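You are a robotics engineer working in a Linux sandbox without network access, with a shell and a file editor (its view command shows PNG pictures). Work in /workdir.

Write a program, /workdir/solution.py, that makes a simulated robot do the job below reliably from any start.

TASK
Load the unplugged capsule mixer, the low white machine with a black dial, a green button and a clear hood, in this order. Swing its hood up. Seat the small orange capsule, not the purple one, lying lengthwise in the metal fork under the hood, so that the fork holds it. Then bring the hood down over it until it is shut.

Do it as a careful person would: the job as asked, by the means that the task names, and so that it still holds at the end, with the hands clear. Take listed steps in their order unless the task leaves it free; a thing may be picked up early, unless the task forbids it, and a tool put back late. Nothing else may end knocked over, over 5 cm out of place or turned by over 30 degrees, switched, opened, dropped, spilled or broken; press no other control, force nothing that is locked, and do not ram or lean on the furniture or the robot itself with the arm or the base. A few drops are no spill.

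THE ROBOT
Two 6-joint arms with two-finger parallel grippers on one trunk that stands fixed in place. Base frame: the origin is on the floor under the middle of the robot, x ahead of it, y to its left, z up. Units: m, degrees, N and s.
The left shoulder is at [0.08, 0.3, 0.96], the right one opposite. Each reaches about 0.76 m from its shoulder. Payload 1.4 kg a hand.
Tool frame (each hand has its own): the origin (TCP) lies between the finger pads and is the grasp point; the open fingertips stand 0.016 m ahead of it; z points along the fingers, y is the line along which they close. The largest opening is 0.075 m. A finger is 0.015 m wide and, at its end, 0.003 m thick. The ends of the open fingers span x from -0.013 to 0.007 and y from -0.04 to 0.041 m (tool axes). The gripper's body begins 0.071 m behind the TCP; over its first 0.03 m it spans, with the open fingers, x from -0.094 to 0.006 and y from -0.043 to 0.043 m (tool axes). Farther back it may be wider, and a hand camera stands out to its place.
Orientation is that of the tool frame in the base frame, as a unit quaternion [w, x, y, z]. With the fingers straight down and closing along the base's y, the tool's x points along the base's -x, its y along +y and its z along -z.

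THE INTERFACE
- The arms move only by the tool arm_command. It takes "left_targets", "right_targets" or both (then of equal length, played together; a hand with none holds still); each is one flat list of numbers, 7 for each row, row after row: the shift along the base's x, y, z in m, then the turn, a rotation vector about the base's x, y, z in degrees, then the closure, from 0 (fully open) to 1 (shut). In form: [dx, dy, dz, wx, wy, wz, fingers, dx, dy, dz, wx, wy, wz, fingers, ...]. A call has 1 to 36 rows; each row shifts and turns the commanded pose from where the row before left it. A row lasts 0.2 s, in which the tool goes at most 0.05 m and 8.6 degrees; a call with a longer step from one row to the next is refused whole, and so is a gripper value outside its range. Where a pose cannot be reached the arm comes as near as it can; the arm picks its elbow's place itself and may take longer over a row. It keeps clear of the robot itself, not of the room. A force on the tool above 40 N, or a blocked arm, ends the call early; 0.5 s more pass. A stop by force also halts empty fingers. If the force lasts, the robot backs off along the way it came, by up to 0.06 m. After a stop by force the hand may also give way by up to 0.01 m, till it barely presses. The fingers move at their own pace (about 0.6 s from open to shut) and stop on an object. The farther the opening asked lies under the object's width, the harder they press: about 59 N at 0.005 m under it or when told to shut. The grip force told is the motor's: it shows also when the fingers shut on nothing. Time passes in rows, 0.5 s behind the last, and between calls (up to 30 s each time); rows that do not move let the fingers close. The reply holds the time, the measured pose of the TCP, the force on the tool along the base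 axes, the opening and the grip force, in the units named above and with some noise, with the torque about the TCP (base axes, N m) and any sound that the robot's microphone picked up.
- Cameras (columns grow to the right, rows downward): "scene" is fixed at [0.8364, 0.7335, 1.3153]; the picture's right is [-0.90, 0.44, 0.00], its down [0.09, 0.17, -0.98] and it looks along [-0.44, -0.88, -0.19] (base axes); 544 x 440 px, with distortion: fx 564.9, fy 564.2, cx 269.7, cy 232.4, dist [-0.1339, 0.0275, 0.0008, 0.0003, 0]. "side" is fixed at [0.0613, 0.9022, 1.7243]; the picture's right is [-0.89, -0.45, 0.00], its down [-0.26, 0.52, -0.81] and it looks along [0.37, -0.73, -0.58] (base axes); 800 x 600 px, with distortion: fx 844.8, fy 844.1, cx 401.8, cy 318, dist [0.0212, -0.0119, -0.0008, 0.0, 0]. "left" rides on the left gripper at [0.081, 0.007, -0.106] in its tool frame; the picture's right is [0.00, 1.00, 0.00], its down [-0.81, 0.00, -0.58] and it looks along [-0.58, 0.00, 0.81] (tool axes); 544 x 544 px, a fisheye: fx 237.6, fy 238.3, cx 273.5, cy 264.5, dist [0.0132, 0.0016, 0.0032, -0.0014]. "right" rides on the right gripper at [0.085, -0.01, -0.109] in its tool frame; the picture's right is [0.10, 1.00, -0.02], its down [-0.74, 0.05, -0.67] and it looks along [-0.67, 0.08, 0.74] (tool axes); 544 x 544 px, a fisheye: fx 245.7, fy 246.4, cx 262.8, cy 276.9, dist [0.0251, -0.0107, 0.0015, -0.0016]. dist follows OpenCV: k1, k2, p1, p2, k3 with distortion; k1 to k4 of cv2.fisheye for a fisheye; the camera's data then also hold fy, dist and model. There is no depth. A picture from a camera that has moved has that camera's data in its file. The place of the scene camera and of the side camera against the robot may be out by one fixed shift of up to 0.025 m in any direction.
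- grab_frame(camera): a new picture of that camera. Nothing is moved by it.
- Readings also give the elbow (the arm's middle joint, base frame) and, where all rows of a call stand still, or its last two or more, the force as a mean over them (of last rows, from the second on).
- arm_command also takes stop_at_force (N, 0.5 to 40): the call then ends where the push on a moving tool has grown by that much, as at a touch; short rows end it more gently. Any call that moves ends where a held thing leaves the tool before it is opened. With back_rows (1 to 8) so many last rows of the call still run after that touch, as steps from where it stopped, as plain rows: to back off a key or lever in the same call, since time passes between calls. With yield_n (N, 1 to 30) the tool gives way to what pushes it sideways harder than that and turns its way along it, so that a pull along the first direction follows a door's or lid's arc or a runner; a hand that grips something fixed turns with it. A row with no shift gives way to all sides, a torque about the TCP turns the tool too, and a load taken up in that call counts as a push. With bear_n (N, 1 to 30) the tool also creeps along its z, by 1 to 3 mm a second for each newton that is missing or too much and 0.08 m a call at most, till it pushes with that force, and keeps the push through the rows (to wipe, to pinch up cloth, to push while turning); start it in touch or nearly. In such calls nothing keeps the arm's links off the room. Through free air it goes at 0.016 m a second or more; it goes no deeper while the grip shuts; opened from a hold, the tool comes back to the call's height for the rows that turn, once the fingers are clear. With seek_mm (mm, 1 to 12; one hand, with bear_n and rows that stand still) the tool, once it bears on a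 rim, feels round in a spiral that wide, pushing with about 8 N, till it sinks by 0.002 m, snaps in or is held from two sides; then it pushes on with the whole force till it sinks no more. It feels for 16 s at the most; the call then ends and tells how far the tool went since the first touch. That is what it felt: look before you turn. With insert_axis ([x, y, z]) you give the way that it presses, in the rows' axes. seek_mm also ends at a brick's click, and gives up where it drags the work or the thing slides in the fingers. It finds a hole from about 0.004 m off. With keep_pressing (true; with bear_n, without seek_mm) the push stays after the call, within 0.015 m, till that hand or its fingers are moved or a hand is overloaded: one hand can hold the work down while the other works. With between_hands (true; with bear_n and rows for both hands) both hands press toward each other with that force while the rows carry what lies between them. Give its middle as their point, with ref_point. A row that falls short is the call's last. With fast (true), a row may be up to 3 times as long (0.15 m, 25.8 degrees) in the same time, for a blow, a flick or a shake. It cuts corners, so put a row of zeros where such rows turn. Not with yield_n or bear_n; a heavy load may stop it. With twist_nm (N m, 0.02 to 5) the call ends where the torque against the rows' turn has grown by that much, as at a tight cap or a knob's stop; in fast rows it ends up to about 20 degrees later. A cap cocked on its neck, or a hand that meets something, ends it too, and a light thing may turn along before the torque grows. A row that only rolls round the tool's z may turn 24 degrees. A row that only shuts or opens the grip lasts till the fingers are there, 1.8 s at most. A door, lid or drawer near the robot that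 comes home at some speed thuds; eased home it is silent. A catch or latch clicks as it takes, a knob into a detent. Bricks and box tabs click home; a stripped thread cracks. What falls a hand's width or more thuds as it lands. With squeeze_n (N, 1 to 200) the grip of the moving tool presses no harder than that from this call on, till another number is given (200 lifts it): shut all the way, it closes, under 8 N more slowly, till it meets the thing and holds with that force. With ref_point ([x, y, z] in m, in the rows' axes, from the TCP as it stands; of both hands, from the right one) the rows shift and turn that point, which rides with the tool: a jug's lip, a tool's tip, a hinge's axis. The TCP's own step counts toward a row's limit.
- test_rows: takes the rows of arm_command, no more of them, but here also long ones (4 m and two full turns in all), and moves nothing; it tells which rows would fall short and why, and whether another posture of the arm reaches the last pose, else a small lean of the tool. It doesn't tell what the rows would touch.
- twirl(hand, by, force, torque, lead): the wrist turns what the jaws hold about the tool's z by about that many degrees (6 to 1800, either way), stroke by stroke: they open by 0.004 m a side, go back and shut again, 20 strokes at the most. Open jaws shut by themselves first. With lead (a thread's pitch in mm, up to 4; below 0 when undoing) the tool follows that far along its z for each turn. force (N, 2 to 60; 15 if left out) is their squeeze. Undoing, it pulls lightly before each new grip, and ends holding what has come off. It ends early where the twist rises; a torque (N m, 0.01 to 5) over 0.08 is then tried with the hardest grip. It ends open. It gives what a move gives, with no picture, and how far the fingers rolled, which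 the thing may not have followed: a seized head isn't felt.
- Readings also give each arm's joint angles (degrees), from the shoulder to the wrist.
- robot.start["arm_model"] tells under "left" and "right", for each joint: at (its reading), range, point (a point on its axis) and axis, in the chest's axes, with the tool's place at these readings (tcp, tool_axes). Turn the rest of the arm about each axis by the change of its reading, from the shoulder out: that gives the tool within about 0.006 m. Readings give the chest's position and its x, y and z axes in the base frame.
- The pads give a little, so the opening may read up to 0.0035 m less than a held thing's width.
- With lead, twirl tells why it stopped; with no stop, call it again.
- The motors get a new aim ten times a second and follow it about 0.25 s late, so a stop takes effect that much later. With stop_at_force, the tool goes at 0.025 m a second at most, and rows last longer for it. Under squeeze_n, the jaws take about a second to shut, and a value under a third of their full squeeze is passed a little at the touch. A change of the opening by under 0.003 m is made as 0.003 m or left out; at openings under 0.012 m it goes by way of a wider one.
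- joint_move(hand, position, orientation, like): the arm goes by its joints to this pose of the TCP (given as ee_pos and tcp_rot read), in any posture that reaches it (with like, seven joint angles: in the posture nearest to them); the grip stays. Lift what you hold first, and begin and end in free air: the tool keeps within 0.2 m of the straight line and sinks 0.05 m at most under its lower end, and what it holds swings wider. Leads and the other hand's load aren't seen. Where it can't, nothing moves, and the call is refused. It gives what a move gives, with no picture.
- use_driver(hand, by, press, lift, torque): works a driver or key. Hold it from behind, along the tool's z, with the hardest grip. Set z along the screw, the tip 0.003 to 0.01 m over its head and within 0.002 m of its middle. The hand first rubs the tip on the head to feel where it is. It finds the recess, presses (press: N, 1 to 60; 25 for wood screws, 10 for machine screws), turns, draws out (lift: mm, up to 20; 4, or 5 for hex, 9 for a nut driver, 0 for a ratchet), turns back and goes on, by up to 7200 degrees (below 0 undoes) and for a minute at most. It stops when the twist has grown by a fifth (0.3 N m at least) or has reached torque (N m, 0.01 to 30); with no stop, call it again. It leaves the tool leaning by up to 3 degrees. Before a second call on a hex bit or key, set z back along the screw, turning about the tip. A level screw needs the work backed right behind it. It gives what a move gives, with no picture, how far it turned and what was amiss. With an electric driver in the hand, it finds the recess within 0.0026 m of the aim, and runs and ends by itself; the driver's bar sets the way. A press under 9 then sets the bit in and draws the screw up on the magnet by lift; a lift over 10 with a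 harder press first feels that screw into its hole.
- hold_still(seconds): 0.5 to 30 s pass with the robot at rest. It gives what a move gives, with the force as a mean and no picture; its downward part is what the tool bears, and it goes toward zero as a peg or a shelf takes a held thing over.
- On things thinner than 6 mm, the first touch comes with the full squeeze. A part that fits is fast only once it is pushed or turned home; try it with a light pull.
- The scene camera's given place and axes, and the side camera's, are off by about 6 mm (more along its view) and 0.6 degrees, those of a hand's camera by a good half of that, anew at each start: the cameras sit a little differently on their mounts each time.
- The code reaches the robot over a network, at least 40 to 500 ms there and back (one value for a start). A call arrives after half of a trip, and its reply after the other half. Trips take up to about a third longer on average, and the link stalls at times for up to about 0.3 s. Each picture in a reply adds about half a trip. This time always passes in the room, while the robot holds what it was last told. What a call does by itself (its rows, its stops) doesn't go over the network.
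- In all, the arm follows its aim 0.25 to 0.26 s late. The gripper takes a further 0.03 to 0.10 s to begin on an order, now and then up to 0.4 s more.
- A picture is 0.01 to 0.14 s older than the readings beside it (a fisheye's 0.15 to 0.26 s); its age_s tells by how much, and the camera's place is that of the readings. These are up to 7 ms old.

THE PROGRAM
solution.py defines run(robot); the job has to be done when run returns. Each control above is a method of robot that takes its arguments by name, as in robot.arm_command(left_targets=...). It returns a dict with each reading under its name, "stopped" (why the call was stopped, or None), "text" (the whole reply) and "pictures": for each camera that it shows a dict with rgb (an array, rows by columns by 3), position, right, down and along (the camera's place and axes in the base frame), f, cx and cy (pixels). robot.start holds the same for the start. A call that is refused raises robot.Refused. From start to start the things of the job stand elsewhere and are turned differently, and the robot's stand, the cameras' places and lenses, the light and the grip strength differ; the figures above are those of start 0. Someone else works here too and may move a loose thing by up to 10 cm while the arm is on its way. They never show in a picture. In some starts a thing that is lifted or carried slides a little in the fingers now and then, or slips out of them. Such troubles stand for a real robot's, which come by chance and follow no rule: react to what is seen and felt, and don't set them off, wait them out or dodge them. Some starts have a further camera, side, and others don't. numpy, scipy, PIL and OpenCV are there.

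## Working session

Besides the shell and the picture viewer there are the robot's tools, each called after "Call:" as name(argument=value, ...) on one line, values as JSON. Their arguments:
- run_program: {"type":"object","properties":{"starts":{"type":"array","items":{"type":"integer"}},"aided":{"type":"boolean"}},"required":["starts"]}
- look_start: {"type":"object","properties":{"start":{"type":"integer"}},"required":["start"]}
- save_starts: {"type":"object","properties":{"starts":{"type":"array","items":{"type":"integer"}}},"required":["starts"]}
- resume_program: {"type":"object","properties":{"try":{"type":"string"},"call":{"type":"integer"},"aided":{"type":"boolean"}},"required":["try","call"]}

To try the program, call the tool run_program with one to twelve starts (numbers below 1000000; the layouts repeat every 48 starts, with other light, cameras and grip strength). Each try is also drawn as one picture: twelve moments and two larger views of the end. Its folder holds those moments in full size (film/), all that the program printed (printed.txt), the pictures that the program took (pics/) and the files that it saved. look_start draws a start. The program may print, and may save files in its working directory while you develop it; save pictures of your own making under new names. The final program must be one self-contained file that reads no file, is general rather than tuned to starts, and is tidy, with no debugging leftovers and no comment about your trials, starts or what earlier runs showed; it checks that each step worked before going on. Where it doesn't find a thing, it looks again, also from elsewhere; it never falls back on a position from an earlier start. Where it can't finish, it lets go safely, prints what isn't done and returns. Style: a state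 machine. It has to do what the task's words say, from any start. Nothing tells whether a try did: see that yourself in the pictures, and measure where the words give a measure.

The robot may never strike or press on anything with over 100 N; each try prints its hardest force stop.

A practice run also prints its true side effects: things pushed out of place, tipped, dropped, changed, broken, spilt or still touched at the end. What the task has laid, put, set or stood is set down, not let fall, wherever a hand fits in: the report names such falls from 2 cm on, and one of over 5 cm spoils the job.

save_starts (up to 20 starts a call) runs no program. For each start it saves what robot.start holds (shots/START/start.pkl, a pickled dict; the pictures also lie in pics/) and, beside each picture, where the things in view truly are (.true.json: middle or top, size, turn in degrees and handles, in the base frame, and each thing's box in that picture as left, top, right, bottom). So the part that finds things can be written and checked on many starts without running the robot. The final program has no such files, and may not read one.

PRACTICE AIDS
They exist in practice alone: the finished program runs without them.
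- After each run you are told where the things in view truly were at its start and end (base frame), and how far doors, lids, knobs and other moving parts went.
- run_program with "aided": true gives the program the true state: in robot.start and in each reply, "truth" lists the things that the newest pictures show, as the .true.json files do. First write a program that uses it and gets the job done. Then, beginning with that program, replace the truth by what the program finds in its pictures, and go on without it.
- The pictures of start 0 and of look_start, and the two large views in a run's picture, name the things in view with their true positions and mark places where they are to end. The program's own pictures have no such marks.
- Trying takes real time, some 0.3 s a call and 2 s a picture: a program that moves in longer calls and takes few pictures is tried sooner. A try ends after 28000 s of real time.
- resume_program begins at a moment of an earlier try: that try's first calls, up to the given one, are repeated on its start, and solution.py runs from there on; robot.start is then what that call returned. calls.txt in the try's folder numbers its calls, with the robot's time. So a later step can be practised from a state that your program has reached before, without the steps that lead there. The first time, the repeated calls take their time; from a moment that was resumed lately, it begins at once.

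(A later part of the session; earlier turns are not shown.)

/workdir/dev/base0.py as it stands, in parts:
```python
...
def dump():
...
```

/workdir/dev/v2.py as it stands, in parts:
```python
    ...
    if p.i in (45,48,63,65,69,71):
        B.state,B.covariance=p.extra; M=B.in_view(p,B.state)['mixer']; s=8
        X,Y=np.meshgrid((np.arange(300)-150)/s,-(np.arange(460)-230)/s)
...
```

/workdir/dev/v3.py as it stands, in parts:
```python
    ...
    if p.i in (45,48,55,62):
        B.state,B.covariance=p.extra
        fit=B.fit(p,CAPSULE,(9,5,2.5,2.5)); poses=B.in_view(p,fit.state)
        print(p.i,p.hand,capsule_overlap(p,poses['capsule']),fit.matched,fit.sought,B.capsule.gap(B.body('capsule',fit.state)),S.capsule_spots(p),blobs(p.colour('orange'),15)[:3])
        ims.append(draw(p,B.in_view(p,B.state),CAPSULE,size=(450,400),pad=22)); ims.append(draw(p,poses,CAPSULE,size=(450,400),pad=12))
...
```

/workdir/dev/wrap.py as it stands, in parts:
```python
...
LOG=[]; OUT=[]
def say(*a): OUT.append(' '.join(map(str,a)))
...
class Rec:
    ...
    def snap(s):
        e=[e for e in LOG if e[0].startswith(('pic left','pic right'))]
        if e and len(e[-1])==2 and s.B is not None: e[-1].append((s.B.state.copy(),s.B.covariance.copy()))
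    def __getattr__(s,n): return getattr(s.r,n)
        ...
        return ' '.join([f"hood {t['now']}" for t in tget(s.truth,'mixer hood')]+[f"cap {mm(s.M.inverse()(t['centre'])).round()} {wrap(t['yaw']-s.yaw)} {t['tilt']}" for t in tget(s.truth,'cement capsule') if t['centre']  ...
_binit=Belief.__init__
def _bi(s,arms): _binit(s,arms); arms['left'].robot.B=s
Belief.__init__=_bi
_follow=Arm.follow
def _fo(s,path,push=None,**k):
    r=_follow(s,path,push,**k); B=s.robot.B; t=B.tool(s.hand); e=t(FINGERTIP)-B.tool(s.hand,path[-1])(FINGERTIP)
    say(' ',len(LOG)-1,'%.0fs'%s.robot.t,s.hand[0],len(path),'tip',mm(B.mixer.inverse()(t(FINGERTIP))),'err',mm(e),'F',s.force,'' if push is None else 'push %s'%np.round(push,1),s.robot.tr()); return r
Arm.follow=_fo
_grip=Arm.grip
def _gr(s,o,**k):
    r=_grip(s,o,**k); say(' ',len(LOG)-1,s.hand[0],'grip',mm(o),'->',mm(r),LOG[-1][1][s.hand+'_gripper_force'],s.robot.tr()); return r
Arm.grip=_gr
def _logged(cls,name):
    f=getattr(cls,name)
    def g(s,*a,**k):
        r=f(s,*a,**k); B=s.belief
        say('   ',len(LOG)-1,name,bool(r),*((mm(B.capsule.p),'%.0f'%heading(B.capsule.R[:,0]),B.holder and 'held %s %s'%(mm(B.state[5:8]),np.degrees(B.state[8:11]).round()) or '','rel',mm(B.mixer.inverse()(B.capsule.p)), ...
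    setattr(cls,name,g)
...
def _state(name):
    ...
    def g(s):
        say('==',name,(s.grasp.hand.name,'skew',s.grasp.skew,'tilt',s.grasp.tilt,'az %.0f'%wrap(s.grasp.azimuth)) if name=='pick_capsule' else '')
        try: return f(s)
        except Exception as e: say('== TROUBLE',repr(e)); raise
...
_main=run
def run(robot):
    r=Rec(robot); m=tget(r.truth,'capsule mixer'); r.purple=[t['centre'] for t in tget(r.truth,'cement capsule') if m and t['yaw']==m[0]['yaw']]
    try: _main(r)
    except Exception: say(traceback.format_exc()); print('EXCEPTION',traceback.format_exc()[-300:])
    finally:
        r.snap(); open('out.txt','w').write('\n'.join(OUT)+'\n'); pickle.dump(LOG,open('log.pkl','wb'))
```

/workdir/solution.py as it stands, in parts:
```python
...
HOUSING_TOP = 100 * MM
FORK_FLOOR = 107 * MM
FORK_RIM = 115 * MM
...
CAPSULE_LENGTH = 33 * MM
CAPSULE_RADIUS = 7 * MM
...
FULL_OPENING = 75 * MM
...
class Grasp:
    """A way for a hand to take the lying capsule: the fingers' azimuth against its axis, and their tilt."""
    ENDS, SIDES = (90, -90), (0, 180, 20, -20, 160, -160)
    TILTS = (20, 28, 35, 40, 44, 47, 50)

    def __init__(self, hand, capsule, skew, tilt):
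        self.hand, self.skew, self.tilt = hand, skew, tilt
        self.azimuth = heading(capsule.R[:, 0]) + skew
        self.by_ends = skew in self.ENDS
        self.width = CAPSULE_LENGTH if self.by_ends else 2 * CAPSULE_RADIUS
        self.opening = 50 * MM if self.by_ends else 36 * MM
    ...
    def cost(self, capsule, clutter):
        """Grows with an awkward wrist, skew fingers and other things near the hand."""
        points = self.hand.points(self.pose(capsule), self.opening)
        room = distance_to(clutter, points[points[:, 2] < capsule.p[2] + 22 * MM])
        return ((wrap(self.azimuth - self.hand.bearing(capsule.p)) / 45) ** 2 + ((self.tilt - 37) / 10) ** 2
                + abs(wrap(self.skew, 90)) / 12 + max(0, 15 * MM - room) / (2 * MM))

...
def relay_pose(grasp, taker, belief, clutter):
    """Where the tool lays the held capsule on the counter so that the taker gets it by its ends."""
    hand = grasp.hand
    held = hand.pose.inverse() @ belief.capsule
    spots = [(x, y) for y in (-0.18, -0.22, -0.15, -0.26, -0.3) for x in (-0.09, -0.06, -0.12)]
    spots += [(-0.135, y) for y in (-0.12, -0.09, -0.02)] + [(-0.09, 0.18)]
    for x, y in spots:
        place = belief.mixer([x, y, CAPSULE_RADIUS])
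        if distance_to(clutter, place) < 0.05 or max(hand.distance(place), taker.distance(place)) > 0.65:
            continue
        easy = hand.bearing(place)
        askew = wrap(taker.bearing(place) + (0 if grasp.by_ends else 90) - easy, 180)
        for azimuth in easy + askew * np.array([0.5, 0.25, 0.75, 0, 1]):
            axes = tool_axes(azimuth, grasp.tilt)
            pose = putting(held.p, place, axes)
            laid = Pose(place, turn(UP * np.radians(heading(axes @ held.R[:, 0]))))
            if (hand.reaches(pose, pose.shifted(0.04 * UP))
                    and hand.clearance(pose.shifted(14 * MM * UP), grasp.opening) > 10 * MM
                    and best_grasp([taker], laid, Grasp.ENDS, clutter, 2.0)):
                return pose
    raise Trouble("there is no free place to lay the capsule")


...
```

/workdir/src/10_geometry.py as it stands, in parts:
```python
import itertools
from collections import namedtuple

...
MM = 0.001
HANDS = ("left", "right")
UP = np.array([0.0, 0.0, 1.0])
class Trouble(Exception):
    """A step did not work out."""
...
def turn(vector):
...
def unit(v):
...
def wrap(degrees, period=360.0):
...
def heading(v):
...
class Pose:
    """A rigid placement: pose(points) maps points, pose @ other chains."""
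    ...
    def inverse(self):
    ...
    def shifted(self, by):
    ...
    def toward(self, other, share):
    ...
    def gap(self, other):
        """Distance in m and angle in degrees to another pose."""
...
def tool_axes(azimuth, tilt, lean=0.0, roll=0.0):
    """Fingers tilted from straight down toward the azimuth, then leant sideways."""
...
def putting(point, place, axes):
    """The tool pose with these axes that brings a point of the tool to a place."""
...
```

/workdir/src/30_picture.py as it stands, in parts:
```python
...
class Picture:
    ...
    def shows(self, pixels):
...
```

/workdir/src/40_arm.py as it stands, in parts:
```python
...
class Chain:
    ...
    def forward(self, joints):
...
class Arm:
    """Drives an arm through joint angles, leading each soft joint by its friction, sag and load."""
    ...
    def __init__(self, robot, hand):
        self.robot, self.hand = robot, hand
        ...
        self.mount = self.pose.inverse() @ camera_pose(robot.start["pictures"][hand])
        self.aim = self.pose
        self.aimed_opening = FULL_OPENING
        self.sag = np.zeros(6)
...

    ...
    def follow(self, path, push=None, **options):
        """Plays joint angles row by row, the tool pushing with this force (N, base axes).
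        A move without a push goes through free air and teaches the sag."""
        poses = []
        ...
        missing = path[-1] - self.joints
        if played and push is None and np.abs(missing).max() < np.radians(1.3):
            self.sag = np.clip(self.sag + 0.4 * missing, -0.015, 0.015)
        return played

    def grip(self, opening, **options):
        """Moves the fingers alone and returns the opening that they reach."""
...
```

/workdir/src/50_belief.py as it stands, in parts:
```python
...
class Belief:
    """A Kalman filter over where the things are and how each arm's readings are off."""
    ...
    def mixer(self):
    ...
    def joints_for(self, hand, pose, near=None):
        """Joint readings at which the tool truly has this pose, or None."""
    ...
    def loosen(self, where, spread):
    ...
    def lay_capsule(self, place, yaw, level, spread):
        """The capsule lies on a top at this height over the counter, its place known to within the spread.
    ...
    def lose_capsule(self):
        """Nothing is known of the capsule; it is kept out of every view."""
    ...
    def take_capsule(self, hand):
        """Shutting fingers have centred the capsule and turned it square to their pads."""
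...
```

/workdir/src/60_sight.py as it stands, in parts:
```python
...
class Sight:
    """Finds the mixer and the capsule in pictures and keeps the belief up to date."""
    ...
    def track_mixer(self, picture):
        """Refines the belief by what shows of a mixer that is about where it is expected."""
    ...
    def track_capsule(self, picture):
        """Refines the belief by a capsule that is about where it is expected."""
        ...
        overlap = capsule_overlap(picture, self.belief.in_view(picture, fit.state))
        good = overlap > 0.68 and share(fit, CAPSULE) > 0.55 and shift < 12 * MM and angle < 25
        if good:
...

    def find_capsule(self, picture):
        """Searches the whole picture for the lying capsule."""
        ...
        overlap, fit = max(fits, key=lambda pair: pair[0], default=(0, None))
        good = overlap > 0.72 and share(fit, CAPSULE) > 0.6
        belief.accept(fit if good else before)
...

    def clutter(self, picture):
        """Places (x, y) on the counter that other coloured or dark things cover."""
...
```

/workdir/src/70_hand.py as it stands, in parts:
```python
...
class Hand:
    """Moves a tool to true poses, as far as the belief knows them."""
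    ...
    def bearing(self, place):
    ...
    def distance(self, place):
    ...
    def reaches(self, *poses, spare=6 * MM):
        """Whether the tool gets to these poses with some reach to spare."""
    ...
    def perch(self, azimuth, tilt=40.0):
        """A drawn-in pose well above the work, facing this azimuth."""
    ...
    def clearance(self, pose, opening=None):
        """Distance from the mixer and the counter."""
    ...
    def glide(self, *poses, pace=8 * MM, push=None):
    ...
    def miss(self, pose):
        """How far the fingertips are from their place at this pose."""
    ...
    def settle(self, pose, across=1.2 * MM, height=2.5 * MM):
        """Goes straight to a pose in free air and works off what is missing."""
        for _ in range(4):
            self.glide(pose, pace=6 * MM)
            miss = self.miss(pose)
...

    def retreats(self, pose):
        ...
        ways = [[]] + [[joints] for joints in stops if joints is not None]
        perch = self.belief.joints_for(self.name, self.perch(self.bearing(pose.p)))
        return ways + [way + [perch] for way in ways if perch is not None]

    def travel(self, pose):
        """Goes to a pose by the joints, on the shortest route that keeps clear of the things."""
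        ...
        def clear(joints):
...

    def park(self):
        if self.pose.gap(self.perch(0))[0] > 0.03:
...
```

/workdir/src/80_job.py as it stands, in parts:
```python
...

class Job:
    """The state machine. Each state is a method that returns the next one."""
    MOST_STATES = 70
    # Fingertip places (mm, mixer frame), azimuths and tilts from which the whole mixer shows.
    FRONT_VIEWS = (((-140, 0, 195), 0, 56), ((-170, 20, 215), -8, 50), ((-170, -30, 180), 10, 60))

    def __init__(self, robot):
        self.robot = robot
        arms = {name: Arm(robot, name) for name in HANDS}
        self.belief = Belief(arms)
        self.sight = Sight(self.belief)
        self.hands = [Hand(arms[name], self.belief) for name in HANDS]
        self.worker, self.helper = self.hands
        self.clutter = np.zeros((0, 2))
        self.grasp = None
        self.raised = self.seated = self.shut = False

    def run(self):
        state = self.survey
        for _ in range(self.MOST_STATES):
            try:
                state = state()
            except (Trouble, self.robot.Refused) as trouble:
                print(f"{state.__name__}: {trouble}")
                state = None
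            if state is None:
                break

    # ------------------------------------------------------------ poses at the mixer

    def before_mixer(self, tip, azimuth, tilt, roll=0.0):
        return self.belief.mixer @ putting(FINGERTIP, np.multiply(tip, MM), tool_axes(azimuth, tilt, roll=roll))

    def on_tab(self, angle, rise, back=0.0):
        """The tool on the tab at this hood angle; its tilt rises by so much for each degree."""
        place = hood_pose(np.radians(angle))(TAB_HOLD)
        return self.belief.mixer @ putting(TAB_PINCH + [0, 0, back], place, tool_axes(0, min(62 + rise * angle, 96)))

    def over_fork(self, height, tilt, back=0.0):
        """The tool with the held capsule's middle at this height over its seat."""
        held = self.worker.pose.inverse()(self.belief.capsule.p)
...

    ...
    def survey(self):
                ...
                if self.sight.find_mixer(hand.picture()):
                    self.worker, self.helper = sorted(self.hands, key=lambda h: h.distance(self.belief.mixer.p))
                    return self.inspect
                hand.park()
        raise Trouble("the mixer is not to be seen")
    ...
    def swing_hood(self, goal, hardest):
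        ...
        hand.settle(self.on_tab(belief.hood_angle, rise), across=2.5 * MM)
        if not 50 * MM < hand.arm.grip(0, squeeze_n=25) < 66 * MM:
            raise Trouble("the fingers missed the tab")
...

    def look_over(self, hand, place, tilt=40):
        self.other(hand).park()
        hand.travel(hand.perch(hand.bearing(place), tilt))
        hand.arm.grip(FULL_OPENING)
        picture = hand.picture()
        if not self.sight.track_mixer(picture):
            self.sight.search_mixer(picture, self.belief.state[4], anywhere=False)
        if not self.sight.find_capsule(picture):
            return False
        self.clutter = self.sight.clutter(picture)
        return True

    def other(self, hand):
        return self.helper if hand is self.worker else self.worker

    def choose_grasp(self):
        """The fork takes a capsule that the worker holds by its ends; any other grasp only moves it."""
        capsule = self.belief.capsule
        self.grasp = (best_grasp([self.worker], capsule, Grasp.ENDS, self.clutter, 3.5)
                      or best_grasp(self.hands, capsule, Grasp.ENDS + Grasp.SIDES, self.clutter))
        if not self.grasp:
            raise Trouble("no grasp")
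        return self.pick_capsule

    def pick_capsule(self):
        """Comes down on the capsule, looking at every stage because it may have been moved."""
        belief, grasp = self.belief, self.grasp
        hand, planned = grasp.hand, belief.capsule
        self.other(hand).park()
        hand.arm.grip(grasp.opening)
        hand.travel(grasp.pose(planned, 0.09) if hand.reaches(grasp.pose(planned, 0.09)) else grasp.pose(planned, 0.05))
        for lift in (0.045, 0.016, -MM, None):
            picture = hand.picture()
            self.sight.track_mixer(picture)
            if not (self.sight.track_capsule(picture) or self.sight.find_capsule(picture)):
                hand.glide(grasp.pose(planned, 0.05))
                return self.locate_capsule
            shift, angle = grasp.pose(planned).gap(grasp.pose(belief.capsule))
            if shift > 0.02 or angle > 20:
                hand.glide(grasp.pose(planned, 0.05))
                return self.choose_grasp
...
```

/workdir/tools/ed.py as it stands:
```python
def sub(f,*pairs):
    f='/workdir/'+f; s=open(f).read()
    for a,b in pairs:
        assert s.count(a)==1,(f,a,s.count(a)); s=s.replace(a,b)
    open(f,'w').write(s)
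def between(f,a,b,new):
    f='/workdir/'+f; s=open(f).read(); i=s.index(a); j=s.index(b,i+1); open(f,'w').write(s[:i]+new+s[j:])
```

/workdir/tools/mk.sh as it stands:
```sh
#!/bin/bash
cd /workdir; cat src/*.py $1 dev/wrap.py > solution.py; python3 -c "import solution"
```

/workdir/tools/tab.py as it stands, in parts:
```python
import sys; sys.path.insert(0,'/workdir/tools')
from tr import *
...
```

```bash
cd /workdir && cat > src/75_plan.py <<'E'
# ---------------------------------------------------------------- grasps

class Grasp:
    """A way for a hand to take the lying capsule: the fingers' azimuth against its axis, and their tilt.
    A grasp for seating pinches the ends high up, so that the capsule enters the fork ahead of the fingers."""
    ENDS, SIDES = (90, -90), (0, 180, 20, -20, 160, -160)
    TILTS = (20, 28, 35, 40, 44, 47, 50)

    def __init__(self, hand, capsule, skew, tilt, for_seating):
        self.hand, self.skew, self.tilt, self.for_seating = hand, skew, tilt, for_seating
        self.azimuth = heading(capsule.R[:, 0]) + skew
        self.by_ends = skew in self.ENDS
        self.width = CAPSULE_LENGTH if self.by_ends else 2 * CAPSULE_RADIUS
        self.opening = 50 * MM if self.by_ends else 36 * MM

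    def pose(self, capsule, lift=0.0):
        """The tool's pose on the capsule, or so far over it and, at long reach, a little drawn in."""
        azimuth = self.azimuth + wrap(heading(capsule.R[:, 0]) + self.skew - self.azimuth, 180)
        place = capsule.p - (2.5 if self.for_seating else 4) * MM * UP
        rim = self.hand.belief.mixer.p[2] + FORK_RIM
        if capsule.p[2] > rim - 4 * MM:
            place[2] = max(place[2], rim + MM)
        inward = (self.hand.arm.base - place) * [0.7, 0.7, 0] * (self.hand.distance(place) > 0.55)
        return putting(FINGER_CORNER, place + lift * (UP + inward), tool_axes(azimuth, self.tilt))

    def cost(self, capsule, clutter):
        """Grows with an awkward wrist, skew fingers and other things near the hand."""
        points = self.hand.points(self.pose(capsule), self.opening)
        room = distance_to(clutter, points[points[:, 2] < self.hand.belief.mixer.p[2] + 29 * MM])
        return ((wrap(self.azimuth - self.hand.bearing(capsule.p)) / 45) ** 2 + ((self.tilt - 38) / 12) ** 2
                + abs(wrap(self.skew, 90)) / 12 + max(0, 15 * MM - room) / (2 * MM))

    def works(self, capsule):
        return (abs(wrap(self.azimuth - self.hand.bearing(capsule.p))) < 100
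                and self.hand.reaches(self.pose(capsule), self.pose(capsule, 0.05))
                and all(self.hand.clearance(self.pose(capsule, lift), self.opening) > 4 * MM for lift in (4 * MM, 0.05)))


def distance_to(clutter, points):
    return np.linalg.norm(np.reshape(points, (-1, 1, 3))[..., :2] - clutter, axis=2).min(initial=1.0)


class Planner:
    """Chooses how the capsule is taken, and where it is laid on its way to the fork."""

    def __init__(self, belief, worker, helper):
        self.belief, self.worker, self.helper = belief, worker, helper
        self.clutter = np.zeros((0, 2))
        self.failures = Counter()

    def seating_tilt(self):
        """The least tilt with which the worker gets over the fork."""
        for tilt in range(38, 70, 2):
            pose = self.belief.mixer @ putting(FINGER_CORNER, (FORK_RIM + 0.02) * UP, tool_axes(0, tilt))
            if self.worker.reaches(pose, spare=15 * MM) and self.worker.clearance(pose) > 15 * MM:
                return tilt
        return 70

    def cheapest(self, grasps, capsule, dearest):
        costed = [(grasp.cost(capsule, self.clutter) + self.failures[grasp.hand, grasp.skew], grasp)
                  for grasp in grasps if grasp.hand.distance(capsule.p) < 0.72]
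        costed.sort(key=lambda pair: pair[0])
        return next((grasp for cost, grasp in costed if cost < dearest and grasp.works(capsule)), None)

    def seating_grasp(self, capsule, dearest=3.5):
        """A grasp with which the worker can bring the capsule over the fork about level, or None."""
        least = min(self.seating_tilt() - 6, 47)
        grasps = [Grasp(self.worker, capsule, skew, tilt, True)
                  for skew in Grasp.ENDS for tilt in Grasp.TILTS if tilt >= least]
        return self.cheapest(grasps, capsule, dearest)

    def relay_grasp(self, capsule):
        """Any grasp of either hand, or None."""
        grasps = [Grasp(hand, capsule, skew, tilt, False) for hand in (self.worker, self.helper)
                  for skew in Grasp.ENDS + Grasp.SIDES for tilt in Grasp.TILTS]
        return self.cheapest(grasps, capsule, np.inf)

    def relay_pose(self, grasp):
        """Where the tool lays the held capsule on the counter so that the worker gets it by its ends."""
        hand, worker = grasp.hand, self.worker
        held = hand.pose.inverse() @ self.belief.capsule
        spots = [(x, y) for y in (-0.18, -0.22, -0.15, -0.26, -0.3) for x in (-0.09, -0.06, -0.12)]
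        spots += [(-0.135, y) for y in (-0.12, -0.09, -0.02)] + [(-0.09, 0.18)]
        for x, y in spots:
            place = self.belief.mixer([x, y, CAPSULE_RADIUS])
            if distance_to(self.clutter, place) < 0.05 or max(hand.distance(place), worker.distance(place)) > 0.65:
                continue
            easy = hand.bearing(place)
            askew = wrap(worker.bearing(place) + (0 if grasp.by_ends else 90) - easy, 180)
            for azimuth in easy + askew * np.array([0.5, 0.25, 0.75, 0, 1]):
                axes = tool_axes(azimuth, grasp.tilt)
                pose = putting(held.p, place, axes)
                laid = Pose(place, turn(UP * np.radians(heading(axes @ held.R[:, 0]))))
                farther = laid.shifted(12 * MM * unit((place - worker.arm.base) * [1, 1, 0]))
                if (hand.reaches(pose, pose.shifted(0.04 * UP))
                        and hand.clearance(pose.shifted(14 * MM * UP), grasp.opening) > 10 * MM
                        and self.seating_grasp(laid, 2.5) and self.seating_grasp(farther)):
                    return pose
        raise Trouble("there is no free place to lay the capsule")


E
python3 - <<'E'
import sys; sys.path.insert(0,'/workdir/tools')
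from ed import *
sub('src/10_geometry.py',('from collections import namedtuple','from collections import Counter, namedtuple'))
sub('src/70_hand.py',
('''        perch = self.belief.joints_for(self.name, self.perch(self.bearing(pose.p)))
        return ways + [way + [perch] for way in ways if perch is not None]
''','''        perch = self.belief.joints_for(self.name, self.perch(self.bearing(pose.p)))
        return ways + [way + [perch] for way in ways if perch is not None]
'''),
('for _ in range(4):\n            self.glide(pose, pace=6 * MM)','for _ in range(5):\n            self.glide(pose, pace=6 * MM)'),
('''    def park(self):''','''    def let_go(self):
        if self.arm.aimed_opening == 0:
            self.arm.grip(min(self.arm.opening + 12 * MM, FULL_OPENING))

    def back_off(self):
        """Draws back along the fingers or rises, whichever leaves more room."""
        pose = self.pose
        ways = [pose.shifted(-0.04 * pose.R[:, 2]), pose.shifted(0.03 * UP)]
        self.glide(max(ways, key=lambda way: self.reaches(way, spare=0) + self.clearance(pose.toward(way, 0.5))))

    def park(self):'''))
sub('src/40_arm.py',
('''                self.aim = self.pose
                return False''','''                self.aim, self.knows_aim = self.pose, False
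                return False'''),
('''        self.aim = self.pose
        self.aimed''','''        self.aim, self.knows_aim = self.pose, True
        self.aimed'''),
('''        if played and push is None and np.abs(missing).max() < np.radians(1.3):
            self.sag = np.clip(self.sag + 0.4 * missing, -0.015, 0.015)
''','''        if played and push is None:
            if not self.knows_aim:
                self.aim, self.knows_aim = self.chain.forward(self.joints + self.sag + self.sense * self.FRICTION), True
            elif np.abs(missing).max() < np.radians(1.3):
                self.sag = np.clip(self.sag + 0.3 * missing, -0.02, 0.02)
'''),
('A move without a push goes through free air and teaches the sag."""','A move without a push goes through free air: it teaches the sag, or the aim that a stop has left."""'))
between('src/80_job.py','class Job:','    # ------------------------------------------------------------ poses at the mixer','''class Job:
    """The state machine. Each state is a method that returns the next one."""
    MOST_STATES, MOST_TROUBLES = 100, 12
    # Fingertip places (mm, mixer frame), azimuths and tilts from which the whole mixer shows.
    FRONT_VIEWS = (((-140, 0, 195), 0, 56), ((-170, 20, 215), -8, 50), ((-170, -30, 180), 10, 60))

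    def __init__(self, robot):
        self.robot = robot
        arms = {name: Arm(robot, name) for name in HANDS}
        self.belief = Belief(arms)
        self.sight = Sight(self.belief)
        self.hands = [Hand(arms[name], self.belief) for name in HANDS]
        self.worker, self.helper = self.hands
        self.planner = self.grasp = None
        self.raised = self.seated = self.shut = False

    def run(self):
        state, troubles = self.survey, 0
        for _ in range(self.MOST_STATES):
            try:
                state = state()
            except (Trouble, self.robot.Refused) as trouble:
                print(f"{state.__name__}: {trouble}")
                troubles += 1
                state = self.survey if state == self.recover else self.recover
            if state is None or troubles > self.MOST_TROUBLES:
                break
        self.finish()

    def finish(self):
        """Sets down what is held, takes the hands clear and tells how far the job got."""
        for step in (self.recover, self.worker.park, self.helper.park):
            try:
                step()
            except (Trouble, self.robot.Refused) as trouble:
                print(f"finish: {trouble}")
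        steps = {"swing the hood up": self.raised, "seat the capsule": self.seated, "shut the hood": self.shut}
        undone = [step for step, done in steps.items() if not done]
        print("Not done: " + ", ".join(undone) + "." if undone else "The capsule is seated and the hood is shut.")

''')
sub('src/80_job.py',
('''key=lambda h: h.distance(self.belief.mixer.p))
''','''key=lambda h: h.distance(self.belief.mixer.p))
                    self.planner = Planner(self.belief, self.worker, self.helper)
'''),
('squeeze_n=25) < 66','squeeze_n=15 + hardest) < 66'))
between('src/80_job.py','    def look_over','def run(robot)','''    def look_over(self, hand, place, tilt=40):
        self.other(hand).park()
        hand.travel(hand.perch(hand.bearing(place), tilt))
        hand.arm.grip(FULL_OPENING)
        picture = hand.picture()
        self.sight.track_mixer(picture)
        if not self.sight.find_capsule(picture):
            return False
        self.planner.clutter = self.sight.clutter(picture)
        return True

    def other(self, hand):
        return self.helper if hand is self.worker else self.worker

    def sees_capsule(self, hand):
        picture = hand.picture()
        self.sight.track_mixer(picture)
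        return self.sight.track_capsule(picture) or self.sight.find_capsule(picture)

    def choose_grasp(self):
        """The fork takes a level capsule that the worker holds by its ends; any other grasp only moves it."""
        capsule = self.belief.capsule
        lies_flat = self.belief.mixer.inverse()(capsule.p)[2] < HOUSING_TOP + CAPSULE_RADIUS + 2 * MM
        self.grasp = lies_flat and self.planner.seating_grasp(capsule) or self.planner.relay_grasp(capsule)
        if not self.grasp:
            raise Trouble("no hand gets at the capsule")
        return self.pick_capsule

    def pick_capsule(self):
        """Comes down on the capsule, looking at every stage because it may have been moved."""
        belief, grasp = self.belief, self.grasp
        hand, planned = grasp.hand, belief.capsule
        self.other(hand).park()
        hand.arm.grip(grasp.opening)
        self.planner.failures[hand, grasp.skew] += 1
        hand.travel(grasp.pose(planned, 0.09 if hand.reaches(grasp.pose(planned, 0.09)) else 0.05))
        for lift in (0.045, 0.016, 0, 0, 0, 0):
            seen = self.sees_capsule(hand)
            shift, angle = grasp.pose(planned).gap(grasp.pose(belief.capsule))
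            if not seen or shift > 0.02 or angle > 20 or not hand.reaches(grasp.pose(belief.capsule), spare=0):
                hand.glide(grasp.pose(planned, 0.05))
                self.planner.failures[hand, grasp.skew] -= 0.8 * seen
                return self.choose_grasp if seen else self.locate_capsule
            planned = belief.capsule
            if (np.abs(hand.miss(grasp.pose(planned))) < 2 * MM).all():
                break
            hand.settle(grasp.pose(planned, lift), across=1.5 * MM + 0.1 * lift, height=1.5 * MM + 0.1 * lift)
        if abs(hand.arm.grip(0, squeeze_n=18) - grasp.width) > 5 * MM:
            raise Trouble("the fingers missed the capsule")
        belief.take_capsule(hand.name)
        hand.glide(grasp.pose(planned, 0.03))
        self.check_hold()
        self.planner.failures.clear()
        return self.seat_capsule if grasp.for_seating else self.relay_capsule

    def check_hold(self):
        """Sees how the capsule sits in the fingers, and where the mixer is."""
        hand = self.grasp.hand
        if abs(hand.arm.opening - self.grasp.width) > 5 * MM:
            raise Trouble("the capsule has slipped")
        picture = hand.picture()
        self.belief.loosen(Belief.CAPSULE, [0.7 * MM, 0, 0.7 * MM, 0.02, 0.02, 0.03])
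        if not self.sight.track_capsule(picture):
            self.belief.loosen(Belief.CAPSULE, [4 * MM, MM, 4 * MM, 0.1, 0.2, 0.3])
            self.sight.track_capsule(picture)
        self.sight.track_mixer(picture)

    def relay_capsule(self):
        """Lays the capsule where the worker can take it by its ends."""
        hand = self.grasp.hand
        pose = self.planner.relay_pose(self.grasp)
        hand.travel(pose.shifted(0.03 * UP))
        self.check_hold()
        self.set_down(pose, 0)
        return self.choose_grasp if self.sees_capsule(hand) else self.locate_capsule

    def set_down(self, above, level):
        """Lowers the held capsule from a pose onto the top at this level, lets go and rises."""
        hand, belief = self.grasp.hand, self.belief
        middle = (above @ hand.pose.inverse())(belief.capsule.p)
        pose = above.shifted((belief.mixer.p[2] + level + CAPSULE_RADIUS - middle[2]) * UP)
        hand.glide(pose.shifted(-2 * MM * UP), pace=5 * MM, push=0 * UP)
        self.release(level)
        hand.arm.grip(self.grasp.opening)
        hand.glide(pose.shifted(0.04 * UP))

    def release(self, level):
        laid = self.belief.capsule
        self.grasp.hand.arm.grip(self.grasp.width + 7 * MM)
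        self.belief.lay_capsule(laid.p, heading(laid.R[:, 0]), level, 3 * MM)

    def off_seat(self):
        """Where the capsule's middle is, in the mixer's axes, from where it belongs."""
        return self.belief.mixer.inverse()(self.belief.capsule.p) - (FORK_FLOOR + CAPSULE_RADIUS) * UP

    def seat_capsule(self):
        """Centres the capsule over the fork and lowers it; lets go once it has passed the rim."""
        hand, depth = self.worker, FORK_RIM - FORK_FLOOR
        tilt = max(self.grasp.tilt, self.planner.seating_tilt())
        hand.travel(self.over_fork(0.04, tilt, back=0.06))
        self.check_hold()
        hand.glide(self.over_fork(0.025, tilt, back=0.02))
        self.check_hold()
        for _ in range(10):
            hand.settle(self.over_fork(depth + 7 * MM, tilt), across=1.3 * MM, height=4 * MM)
            self.check_hold()
            if np.abs(self.off_seat()[:2]).max() > 2 * MM:
                continue
            lead = (hand.pose(FINGER_CORNER) - self.belief.capsule.p)[2] + CAPSULE_RADIUS
            hand.glide(self.over_fork(depth - lead - 2 * MM, tilt), pace=3 * MM, push=0 * UP)
            self.check_hold()
            off = self.off_seat()
            entered = off[2] < depth - 2.5 * MM
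            if off[2] < depth + MM and np.abs(off[:2]).max() < (5 if entered else 1.8) * MM:
                self.release(FORK_FLOOR)
                return self.check_seat
            hand.glide(hand.pose.shifted(7 * MM * UP), push=0 * UP)
        raise Trouble("the capsule does not enter the fork")

    def check_seat(self):
        """The capsule has to lie lengthwise on the fork's floor."""
        hand, belief = self.worker, self.belief
        tilt = max(self.grasp.tilt, self.planner.seating_tilt())
        hand.glide(hand.pose.shifted(12 * MM * UP), self.before_mixer((-10, 0, 145), 0, tilt))
        hand.arm.grip(FULL_OPENING)
        for tip in ((-10, 0, 145), (-35, 0, 185), (-60, 0, 170)):
            hand.glide(self.before_mixer(tip, 0, tilt))
            seen = self.sees_capsule(hand)
        lengthwise = abs(belief.capsule.R[:, 0] @ belief.mixer.R[:, 1]) > np.cos(np.radians(14))
        self.seated = seen and lengthwise and (np.abs(self.off_seat()) < np.array([6, 5, 1.8]) * MM).all()
        if self.seated:
            return self.inspect
        return self.choose_grasp if seen else self.locate_capsule

    def recover(self):
        """Sets down a capsule that is still held, lets go and frees the hands."""
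        belief = self.belief
        if belief.holder and self.grasp.hand.arm.opening > 8 * MM:
            hand = self.grasp.hand
            x, y, z = belief.mixer.inverse()(belief.capsule.p)
            on_mixer = z > HOUSING_TOP and abs(y) < 0.16
            spot = (-0.055, np.clip(y, -0.05, 0.05)) if on_mixer else (max(x, -0.14), y)
            above = hand.pose.shifted(belief.mixer.R @ [spot[0] - x, spot[1] - y, 0.015])
            hand.glide(hand.pose.shifted(0.015 * UP), above)
            self.set_down(above, HOUSING_TOP if on_mixer else 0)
        elif not self.seated:
            belief.lose_capsule()
        for hand in self.hands:
            hand.let_go()
            if self.sight.knows_mixer and hand.clearance(hand.pose) < 0.02:
                hand.back_off()
        return self.inspect if self.planner else self.survey


''')
between('dev/wrap.py','_binit=','_follow=','''_binit=Belief.__init__
OPS=[]; DEPTH=[0]
def _bi(s,arms): DEPTH[0]+=1; _binit(s,arms); arms['left'].robot.B=s; DEPTH[0]-=1
Belief.__init__=_bi
def _op(cls,name):
    f=getattr(cls,name)
    def g(s,*a):
        B=getattr(s,'belief',s)
        if not DEPTH[0]: OPS.append((cls.__name__,name,len(LOG)-1,['PIC' if isinstance(x,Picture) else x for x in a],{h:x.joints.copy() for h,x in B.arms.items()},STATE[0]))
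        DEPTH[0]+=1
        try: return f(s,*a)
        finally: DEPTH[0]-=1
    setattr(cls,name,g)
STATE=['']
for _n in 'arrive forget loosen lay_capsule take_capsule lose_capsule'.split(): _op(Belief,_n)
for _n in 'track_mixer find_mixer track_capsule find_capsule'.split(): _op(Sight,_n)
''')
sub('dev/wrap.py',("pickle.dump(LOG,open('log.pkl','wb'))","pickle.dump(LOG,open('log.pkl','wb')); pickle.dump(OPS,open('ops.pkl','wb'))"),
("        say('==',name,","        STATE[0]=name; say('==',name,"),("s.B.covariance.copy()))","s.B.covariance.copy(),s.B.holder))"))
E
sed -i 's/=p.extra;/=p.extra[:2];/; s/=p.extra$/=p.extra[:2]/' dev/v[1-4].py
sed -i "s/capsule_overlap(p,poses\['capsule'\])/capsule_overlap(p,poses)/; s/,S.capsule_spots(p),blobs.*$/,S.find_capsule(p),B.state[5:11])/" dev/v3.py; python3 dev/v3.py
cat > dev/e11.py <<'E'

_cs=Job.check_seat
def _cs2(self):
    r=_cs(self); h=self.worker
    if self.seated and abs(self.robot.start['left_ee_pos'][0]-0.3972)<0.0004:
        h.arm.grip(0.012)
        def at(z): return self.belief.mixer@putting(np.array([7,0,4])*MM,np.array([0,0,z])*MM,tool_axes(0,70))
        h.travel(at(150)); h.settle(at(132))
        for f in (2,6,10,15,20,26): h.glide(at(124),push=-f*UP)
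        h.picture()
        for f in (15,5,0): h.glide(at(124),push=-f*UP)
        h.glide(at(150)); h.picture()
    return r
Job.check_seat=_cs2
E
tools/mk.sh dev/e11.py
```

```text
48 left 0.7682803 {'barrel': 23, 'flange': 17, 'plunger': 15} {'barrel': 23, 'flange': 22, 'plunger': 15} (np.float64(0.0015829275504546706), np.float64(3.4441272924754216)) True [ 0.5833 -0.1082  0.0071  2.5341  0.0042 -0.0006]
55 left 0.09658856 {'barrel': 0, 'flange': 6, 'plunger': 3} {'barrel': 23, 'flange': 22, 'plunger': 15} (np.float64(0.0014145480119268786), np.float64(2.3508454914883874)) True [ 0.5836 -0.108   0.0071  2.5319  0.0028  0.0001]
62 left 0.7667128 {'barrel': 22, 'flange': 16, 'plunger': 16} {'barrel': 23, 'flange': 22, 'plunger': 16} (np.float64(0.002173682508019797), np.float64(1.1247533927324203)) True [ 0.586  -0.1076  0.0071  2.5454  0.0036  0.    ]
[(6, 'left'), (8, 'left'), (11, 'left'), (13, 'left'), (24, 'left'), (26, 'left'), (41, 'left'), (44, 'right'), (48, 'left'), (52, 'right'), (55, 'left'), (59, 'right'), (62, 'left'), (66, 'right'), (69, 'left'), (73, 'right'), (76, 'left'), (80, 'right'), (83, 'left'), (87, 'right')]
```

```bash
cd /workdir && sed -i 's/overlap > 0.68/overlap > 0.63/; s/overlap > 0.72/overlap > 0.66/' src/60_sight.py && tools/mk.sh dev/e11.py && cat > tools/st.sh <<'E'
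#!/bin/bash
# compact list of states of each try of a run
for d in /workdir/runs/$1_start*; do echo "$(basename $d): $(grep -E '^==|Traceback|Error' $d/out.txt | sed -E "s/== //; s/_capsule//; s/_hood//; s/choose_grasp/ch/; s/inspect/i/; s/'skew', //; s/'tilt', //; s/[',]//g; s/ +$//" | tr '\n' '|' | cut -c1-900)"; done
E
chmod +x tools/st.sh
```

```text
(no output)
```

Call:
run_program(starts=[0,5,13,41], aided=true)

```text
start 0: the program ran to its end; ended at 337 s after 175 calls; force stops 0; side effects: none; picture: runs/012_start0/film.png
truly, at the start (base frame, m): mixer hood middle [0.641, 0.138, 0.996], turned to -0.0 degrees (shut 0.0, open 100.0); cement capsule middle [0.576, -0.273, 0.87], turned 85.0 degrees; mixer fork inside top [0.641, 0.138, 0.97], turned -87.0 degrees; mixer time dial middle [0.526, 0.184, 0.909], turned to 0.0 degrees (shut 0.0, open 140.0); mixer start button middle [0.54, 0.072, 0.909], slid to -0.0 (shut 0.0, open 0.003); capsule mixer middle [0.64, 0.138, 0.913], turned -87.0 degrees; cement capsule middle [0.698, -0.326, 0.87], turned -87.0 degrees; mixer fork middle [0.644, 0.139, 0.971], slid to 0.0 (shut -0.005, open 0.005); root canal top drawer middle [0.67, 0.32, 0.729], slid to 0.0 (shut 0.0, open 0.36); composite syringe middle [0.704, 0.425, 0.871], turned -87.0 degrees; brace top drawer middle [0.703, -0.244, 0.729], slid to -0.0 (shut 0.0, open 0.36); dappen dish middle [0.775, -0.274, 0.877], turned -87.0 degrees; root canal third drawer middle [0.67, 0.32, 0.591], slid to 0.0 (shut 0.0, open 0.36); control vial middle [0.817, 0.379, 0.893], turned -87.0 degrees; brace third drawer middle [0.703, -0.244, 0.591], slid to 0.0 (shut 0.0, open 0.36); capsule mixer cord middle [0.814, 0.171, 0.886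]
truly, at the end (base frame, m): mixer hood middle [0.744, 0.144, 1.036], turned to 87.0 degrees (shut 0.0, open 100.0); cement capsule middle [0.537, -0.052, 0.87], turned 58.0 degrees; mixer fork inside top [0.641, 0.138, 0.97], turned -87.0 degrees; mixer start button middle [0.541, 0.072, 0.909], slid to -0.0 (shut 0.0, open 0.003); capsule mixer middle [0.64, 0.138, 0.913], turned -87.0 degrees; mixer fork middle [0.644, 0.139, 0.971], slid to 0.0 (shut -0.005, open 0.005); mixer time dial middle [0.526, 0.184, 0.909], turned to 0.0 degrees (shut 0.0, open 140.0); brace top drawer middle [0.703, -0.244, 0.729], slid to -0.0 (shut 0.0, open 0.36); cement capsule middle [0.698, -0.326, 0.87], turned -87.0 degrees; composite test block middle [0.854, -0.089, 0.871], turned -82.0 degrees; dappen dish middle [0.775, -0.274, 0.877], turned -87.0 degrees; capsule mixer cord middle [0.814, 0.171, 0.886]; composite test block middle [0.86, -0.189, 0.871], turned -82.0 degrees; brace third drawer middle [0.703, -0.244, 0.591], slid to 0.0 (shut 0.0, open 0.36); rinse cup middle [0.849, -0.34, 0.904], turned -87.0 degrees; root canal top drawer middle [0.67, 0.32, 0.729], slid to 0.0 (shut 0.0, open 0.36)
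truly, parts that move: mixer hood turns from 0 (shut) to 100 (open) degrees: -0 at the start, -0 to 87.1 on the way, 87 at the end; mixer time dial turns from 0 (shut) to 140 (open) degrees: 0 at the start, 0 to 0 on the way, 0 at the end; mixer start button slides from 0 (shut) to 3 (open) mm: -0 at the start, -0 to -0 on the way, -0 at the end; mixer fork slides from -5 (shut) to 5 (open) mm: 0 at the start, -0.1 to 0.2 on the way, 0 at the end; root canal top drawer slides from 0 (shut) to 360 (open) mm: 0 at the start, 0 to 0 on the way, 0 at the end; brace top drawer slides from 0 (shut) to 360 (open) mm: -0 at the start, -0 to -0 on the way, -0 at the end; root canal third drawer slides from 0 (shut) to 360 (open) mm: 0 at the start, 0 to 0 on the way, 0 at the end; brace third drawer slides from 0 (shut) to 360 (open) mm: 0 at the start, 0 to 0 on the way, 0 at the end
pick_capsule: the fingers missed the capsule
pick_capsule: the fingers missed the capsule
EXCEPTION py", line 1456, in _gr
    r=_grip(s,o,**k); say(' ',len(LOG)-1,s.hand[0],'grip',mm(o),'->',mm(r),LOG[-1][1][s.hand+'_gripper_force'],s.robot.tr()); return r
                                                                           ~~~~~~~~~~^^^^^^^^^^^^^^^^^^^^^^^^^
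KeyError: 'left_gripper_force'

start 5: the program ran to its end; ended at 992 s after 736 calls; force stops 0; side effects: none; picture: runs/012_start5/film.png
truly, at the start (base frame, m): mixer hood middle [0.634, 0.144, 0.983], turned to -0.0 degrees (shut 0.0, open 100.0); cement capsule middle [0.576, -0.108, 0.857], turned 145.0 degrees; mixer fork inside top [0.634, 0.144, 0.957], turned -85.0 degrees; mixer time dial middle [0.518, 0.187, 0.896], turned to 0.0 degrees (shut 0.0, open 140.0); mixer start button middle [0.535, 0.076, 0.896], slid to -0.0 (shut 0.0, open 0.003); capsule mixer middle [0.633, 0.144, 0.9], turned -85.0 degrees; mixer fork middle [0.637, 0.145, 0.958], slid to 0.0 (shut -0.005, open 0.005); root canal top drawer middle [0.659, 0.327, 0.716], slid to 0.0 (shut 0.0, open 0.36); cement capsule middle [0.693, -0.215, 0.857], turned -85.0 degrees; composite syringe middle [0.69, 0.432, 0.858], turned -85.0 degrees; brace top drawer middle [0.706, -0.236, 0.716], slid to -0.0 (shut 0.0, open 0.36); dappen dish middle [0.778, -0.265, 0.864], turned -85.0 degrees; root canal third drawer middle [0.659, 0.327, 0.578], slid to 0.0 (shut 0.0, open 0.36); control vial middle [0.804, 0.389, 0.878], turned -85.0 degrees; capsule mixer cord middle [0.806, 0.181, 0.873]; brace third drawer middle [0.706, -0.236, 0.578], slid to 0.0 (shut 0.0, open 0.36)
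truly, at the end (base frame, m): mixer hood middle [0.742, 0.153, 1.021], turned to 91.2 degrees (shut 0.0, open 100.0); cement capsule middle [0.524, -0.04, 0.857], turned 53.0 degrees; mixer fork inside top [0.634, 0.144, 0.957], turned -85.0 degrees; mixer start button middle [0.535, 0.076, 0.896], slid to -0.0 (shut 0.0, open 0.003); capsule mixer middle [0.633, 0.144, 0.9], turned -85.0 degrees; mixer fork middle [0.637, 0.145, 0.958], slid to 0.0 (shut -0.005, open 0.005); mixer time dial middle [0.518, 0.187, 0.896], turned to 0.0 degrees (shut 0.0, open 140.0); cement capsule middle [0.693, -0.215, 0.857], turned -85.0 degrees; brace top drawer middle [0.706, -0.236, 0.716], slid to -0.0 (shut 0.0, open 0.36); composite test block middle [0.853, -0.078, 0.858], turned -80.0 degrees; dappen dish middle [0.778, -0.265, 0.864], turned -85.0 degrees; capsule mixer cord middle [0.807, 0.181, 0.873]; composite test block middle [0.861, -0.178, 0.858], turned -80.0 degrees; brace third drawer middle [0.706, -0.236, 0.578], slid to 0.0 (shut 0.0, open 0.36); rinse cup middle [0.853, -0.329, 0.891], turned -85.0 degrees; root canal top drawer middle [0.659, 0.327, 0.716], slid to 0.0 (shut 0.0, open 0.36)
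truly, parts that move: mixer hood turns from 0 (shut) to 100 (open) degrees: -0 at the start, -0 to 91.2 on the way, 91.2 at the end; mixer time dial turns from 0 (shut) to 140 (open) degrees: 0 at the start, 0 to 0 on the way, 0 at the end; mixer start button slides from 0 (shut) to 3 (open) mm: -0 at the start, -0 to -0 on the way, -0 at the end; mixer fork slides from -5 (shut) to 5 (open) mm: 0 at the start, -0.1 to 0.2 on the way, 0 at the end; root canal top drawer slides from 0 (shut) to 360 (open) mm: 0 at the start, 0 to 0 on the way, 0 at the end; brace top drawer slides from 0 (shut) to 360 (open) mm: -0 at the start, -0 to -0 on the way, -0 at the end; root canal third drawer slides from 0 (shut) to 360 (open) mm: 0 at the start, 0 to 0 on the way, 0 at the end; brace third drawer slides from 0 (shut) to 360 (open) mm: 0 at the start, 0 to 0 on the way, 0 at the end
seat_capsule: the capsule does not enter the fork
pick_capsule: the fingers missed the capsule
seat_capsule: the capsule does not enter the fork
seat_capsule: the capsule does not enter the fork
seat_capsule: the capsule does not enter the fork
pick_capsule: the fingers missed the capsule
seat_capsule: the capsule does not enter the fork
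EXCEPTION py", line 1456, in _gr
    r=_grip(s,o,**k); say(' ',len(LOG)-1,s.hand[0],'grip',mm(o),'->',mm(r),LOG[-1][1][s.hand+'_gripper_force'],s.robot.tr()); return r
                                                                           ~~~~~~~~~~^^^^^^^^^^^^^^^^^^^^^^^^^
KeyError: 'left_gripper_force'

start 13: the program ran to its end; ended at 1756 s after 1239 calls; force stops 0; side effects: none; picture: runs/012_start13/film.png
truly, at the start (base frame, m): mixer hood middle [0.608, -0.287, 0.984], turned to -0.0 degrees (shut 0.0, open 100.0); cement capsule middle [0.514, -0.512, 0.858], turned 160.0 degrees; mixer fork inside top [0.608, -0.287, 0.958], turned -129.0 degrees; mixer start button middle [0.489, -0.267, 0.897], slid to -0.0 (shut 0.0, open 0.003); mixer time dial middle [0.554, -0.176, 0.897], turned to 0.0 degrees (shut 0.0, open 140.0); capsule mixer middle [0.607, -0.286, 0.901], turned -129.0 degrees; mixer fork middle [0.61, -0.289, 0.958], slid to 0.0 (shut -0.005, open 0.005); cement capsule middle [0.513, -0.624, 0.858], turned -129.0 degrees; brace top drawer middle [0.395, -0.611, 0.717], slid to -0.0 (shut 0.0, open 0.36); composite test block middle [0.61, -0.599, 0.859], turned -124.0 degrees; capsule mixer cord middle [0.755, -0.374, 0.875]; dappen dish middle [0.426, -0.682, 0.865], turned -129.0 degrees; composite test block middle [0.547, -0.677, 0.859], turned -124.0 degrees; root canal top drawer middle [0.752, -0.173, 0.717], slid to 0.0 (shut 0.0, open 0.36); brace third drawer middle [0.395, -0.611, 0.578], slid to 0.0 (shut 0.0, open 0.36)
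truly, at the end (base frame, m): mixer hood middle [0.693, -0.357, 1.021], turned to 92.6 degrees (shut 0.0, open 100.0); cement capsule middle [0.572, -0.257, 0.953], turned 52.0 degrees; mixer fork inside top [0.608, -0.287, 0.958], turned -129.0 degrees; mixer start button middle [0.49, -0.268, 0.897], slid to -0.0 (shut 0.0, open 0.003); mixer fork middle [0.611, -0.289, 0.958], slid to -0.0 (shut -0.005, open 0.005); mixer time dial middle [0.554, -0.176, 0.897], turned to 0.0 degrees (shut 0.0, open 140.0); capsule mixer middle [0.607, -0.286, 0.901], turned -129.0 degrees; cement capsule middle [0.513, -0.624, 0.858], turned -129.0 degrees
truly, parts that move: mixer hood turns from 0 (shut) to 100 (open) degrees: -0 at the start, -0 to 92.6 on the way, 92.6 at the end; mixer start button slides from 0 (shut) to 3 (open) mm: -0 at the start, -0 to -0 on the way, -0 at the end; mixer time dial turns from 0 (shut) to 140 (open) degrees: 0 at the start, 0 to 0 on the way, 0 at the end; mixer fork slides from -5 (shut) to 5 (open) mm: 0 at the start, -0.3 to 0.1 on the way, -0 at the end; brace top drawer slides from 0 (shut) to 360 (open) mm: -0 at the start, -0 to -0 on the way, -0 at the end; root canal top drawer slides from 0 (shut) to 360 (open) mm: 0 at the start, 0 to 0 on the way, 0 at the end; brace third drawer slides from 0 (shut) to 360 (open) mm: 0 at the start, 0 to 0 on the way, 0 at the end; spore incubator power switch turns from -25 (shut) to 25 (open) degrees: -25 at the start, -25 to -25 on the way, -25 at the end
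seat_capsule: the capsule does not enter the fork
seat_capsule: the capsule does not enter the fork
seat_capsule: the capsule does not enter the fork
seat_capsule: the capsule does not enter the fork
seat_capsule: the capsule does not enter the fork
seat_capsule: the capsule does not enter the fork
seat_capsule: the capsule does not enter the fork
seat_capsule: the capsule does not enter the fork
seat_capsule: the capsule does not enter the fork
seat_capsule: the capsule does not enter the fork
seat_capsule: the capsule does not enter the fork
seat_capsule: the capsule does not enter the fork
seat_capsule: the capsule does not enter the fork
Not done: seat the capsule, shut the hood.

start 41: the program ran to its end; ended at 325 s after 178 calls; force stops 0; side effects: none; picture: runs/012_start41/film.png
truly, at the start (base frame, m): mixer hood middle [0.655, 0.041, 0.999], turned to -0.0 degrees (shut 0.0, open 100.0); cement capsule middle [0.656, -0.151, 0.873], turned 31.0 degrees; mixer fork inside top [0.654, 0.041, 0.973], turned -93.0 degrees; mixer time dial middle [0.545, 0.099, 0.912], turned to 0.0 degrees (shut 0.0, open 140.0); cement capsule middle [0.705, -0.283, 0.873], turned -93.0 degrees; brace top drawer middle [0.674, -0.346, 0.732], slid to -0.0 (shut 0.0, open 0.36); mixer start button middle [0.547, -0.013, 0.912], slid to -0.0 (shut 0.0, open 0.003); composite syringe middle [0.75, 0.318, 0.874], turned -93.0 degrees; root canal top drawer middle [0.705, 0.219, 0.732], slid to 0.0 (shut 0.0, open 0.36); dappen dish middle [0.741, -0.384, 0.88], turned -93.0 degrees; capsule mixer middle [0.653, 0.041, 0.916], turned -93.0 degrees; mixer fork middle [0.658, 0.041, 0.974], slid to 0.0 (shut -0.005, open 0.005); brace third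 drawer middle [0.674, -0.346, 0.594], slid to 0.0 (shut 0.0, open 0.36); root canal third drawer middle [0.705, 0.219, 0.594], slid to 0.0 (shut 0.0, open 0.36); composite test block middle [0.836, -0.309, 0.874], turned -88.0 degrees; rinse cup middle [0.807, -0.458, 0.907], turned -93.0 degrees
truly, at the end (base frame, m): mixer hood middle [0.742, 0.036, 1.044], turned to 75.1 degrees (shut 0.0, open 100.0); cement capsule middle [0.653, 0.041, 0.981], turned 88.0 degrees; mixer fork inside top [0.655, 0.041, 0.973], turned -93.0 degrees; mixer time dial middle [0.545, 0.099, 0.912], turned to 0.0 degrees (shut 0.0, open 140.0); mixer start button middle [0.547, -0.013, 0.912], slid to -0.0 (shut 0.0, open 0.003); cement capsule middle [0.705, -0.283, 0.873], turned -93.0 degrees; mixer fork middle [0.658, 0.041, 0.974], slid to -0.0 (shut -0.005, open 0.005); capsule mixer middle [0.654, 0.041, 0.916], turned -93.0 degrees; composite syringe middle [0.75, 0.318, 0.874], turned -93.0 degrees; dappen dish middle [0.741, -0.384, 0.88], turned -93.0 degrees
truly, parts that move: mixer hood turns from 0 (shut) to 100 (open) degrees: -0 at the start, -0 to 75.1 on the way, 75.1 at the end; mixer time dial turns from 0 (shut) to 140 (open) degrees: 0 at the start, 0 to 0 on the way, 0 at the end; brace top drawer slides from 0 (shut) to 360 (open) mm: -0 at the start, -0 to -0 on the way, -0 at the end; mixer start button slides from 0 (shut) to 3 (open) mm: -0 at the start, -0 to -0 on the way, -0 at the end; root canal top drawer slides from 0 (shut) to 360 (open) mm: 0 at the start, 0 to 0 on the way, 0 at the end; mixer fork slides from -5 (shut) to 5 (open) mm: 0 at the start, 0 to 0.1 on the way, -0 at the end; brace third drawer slides from 0 (shut) to 360 (open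) mm: 0 at the start, 0 to 0 on the way, 0 at the end; root canal third drawer slides from 0 (shut) to 360 (open) mm: 0 at the start, 0 to 0 on the way, 0 at the end
choose_grasp: no hand gets at the capsule
choose_grasp: no hand gets at the capsule
choose_grasp: no hand gets at the capsule
choose_grasp: no hand gets at the capsule
choose_grasp: no hand gets at the capsule
choose_grasp: no hand gets at the capsule
choose_grasp: no hand gets at the capsule
choose_grasp: no hand gets at the capsule
choose_grasp: no hand gets at the capsule
choose_grasp: no hand gets at the capsule
choose_grasp: no hand gets at the capsule
choose_grasp: no hand gets at the capsule
choose_grasp: no hand gets at the capsule
Not done: seat the capsule, shut the hood.
```

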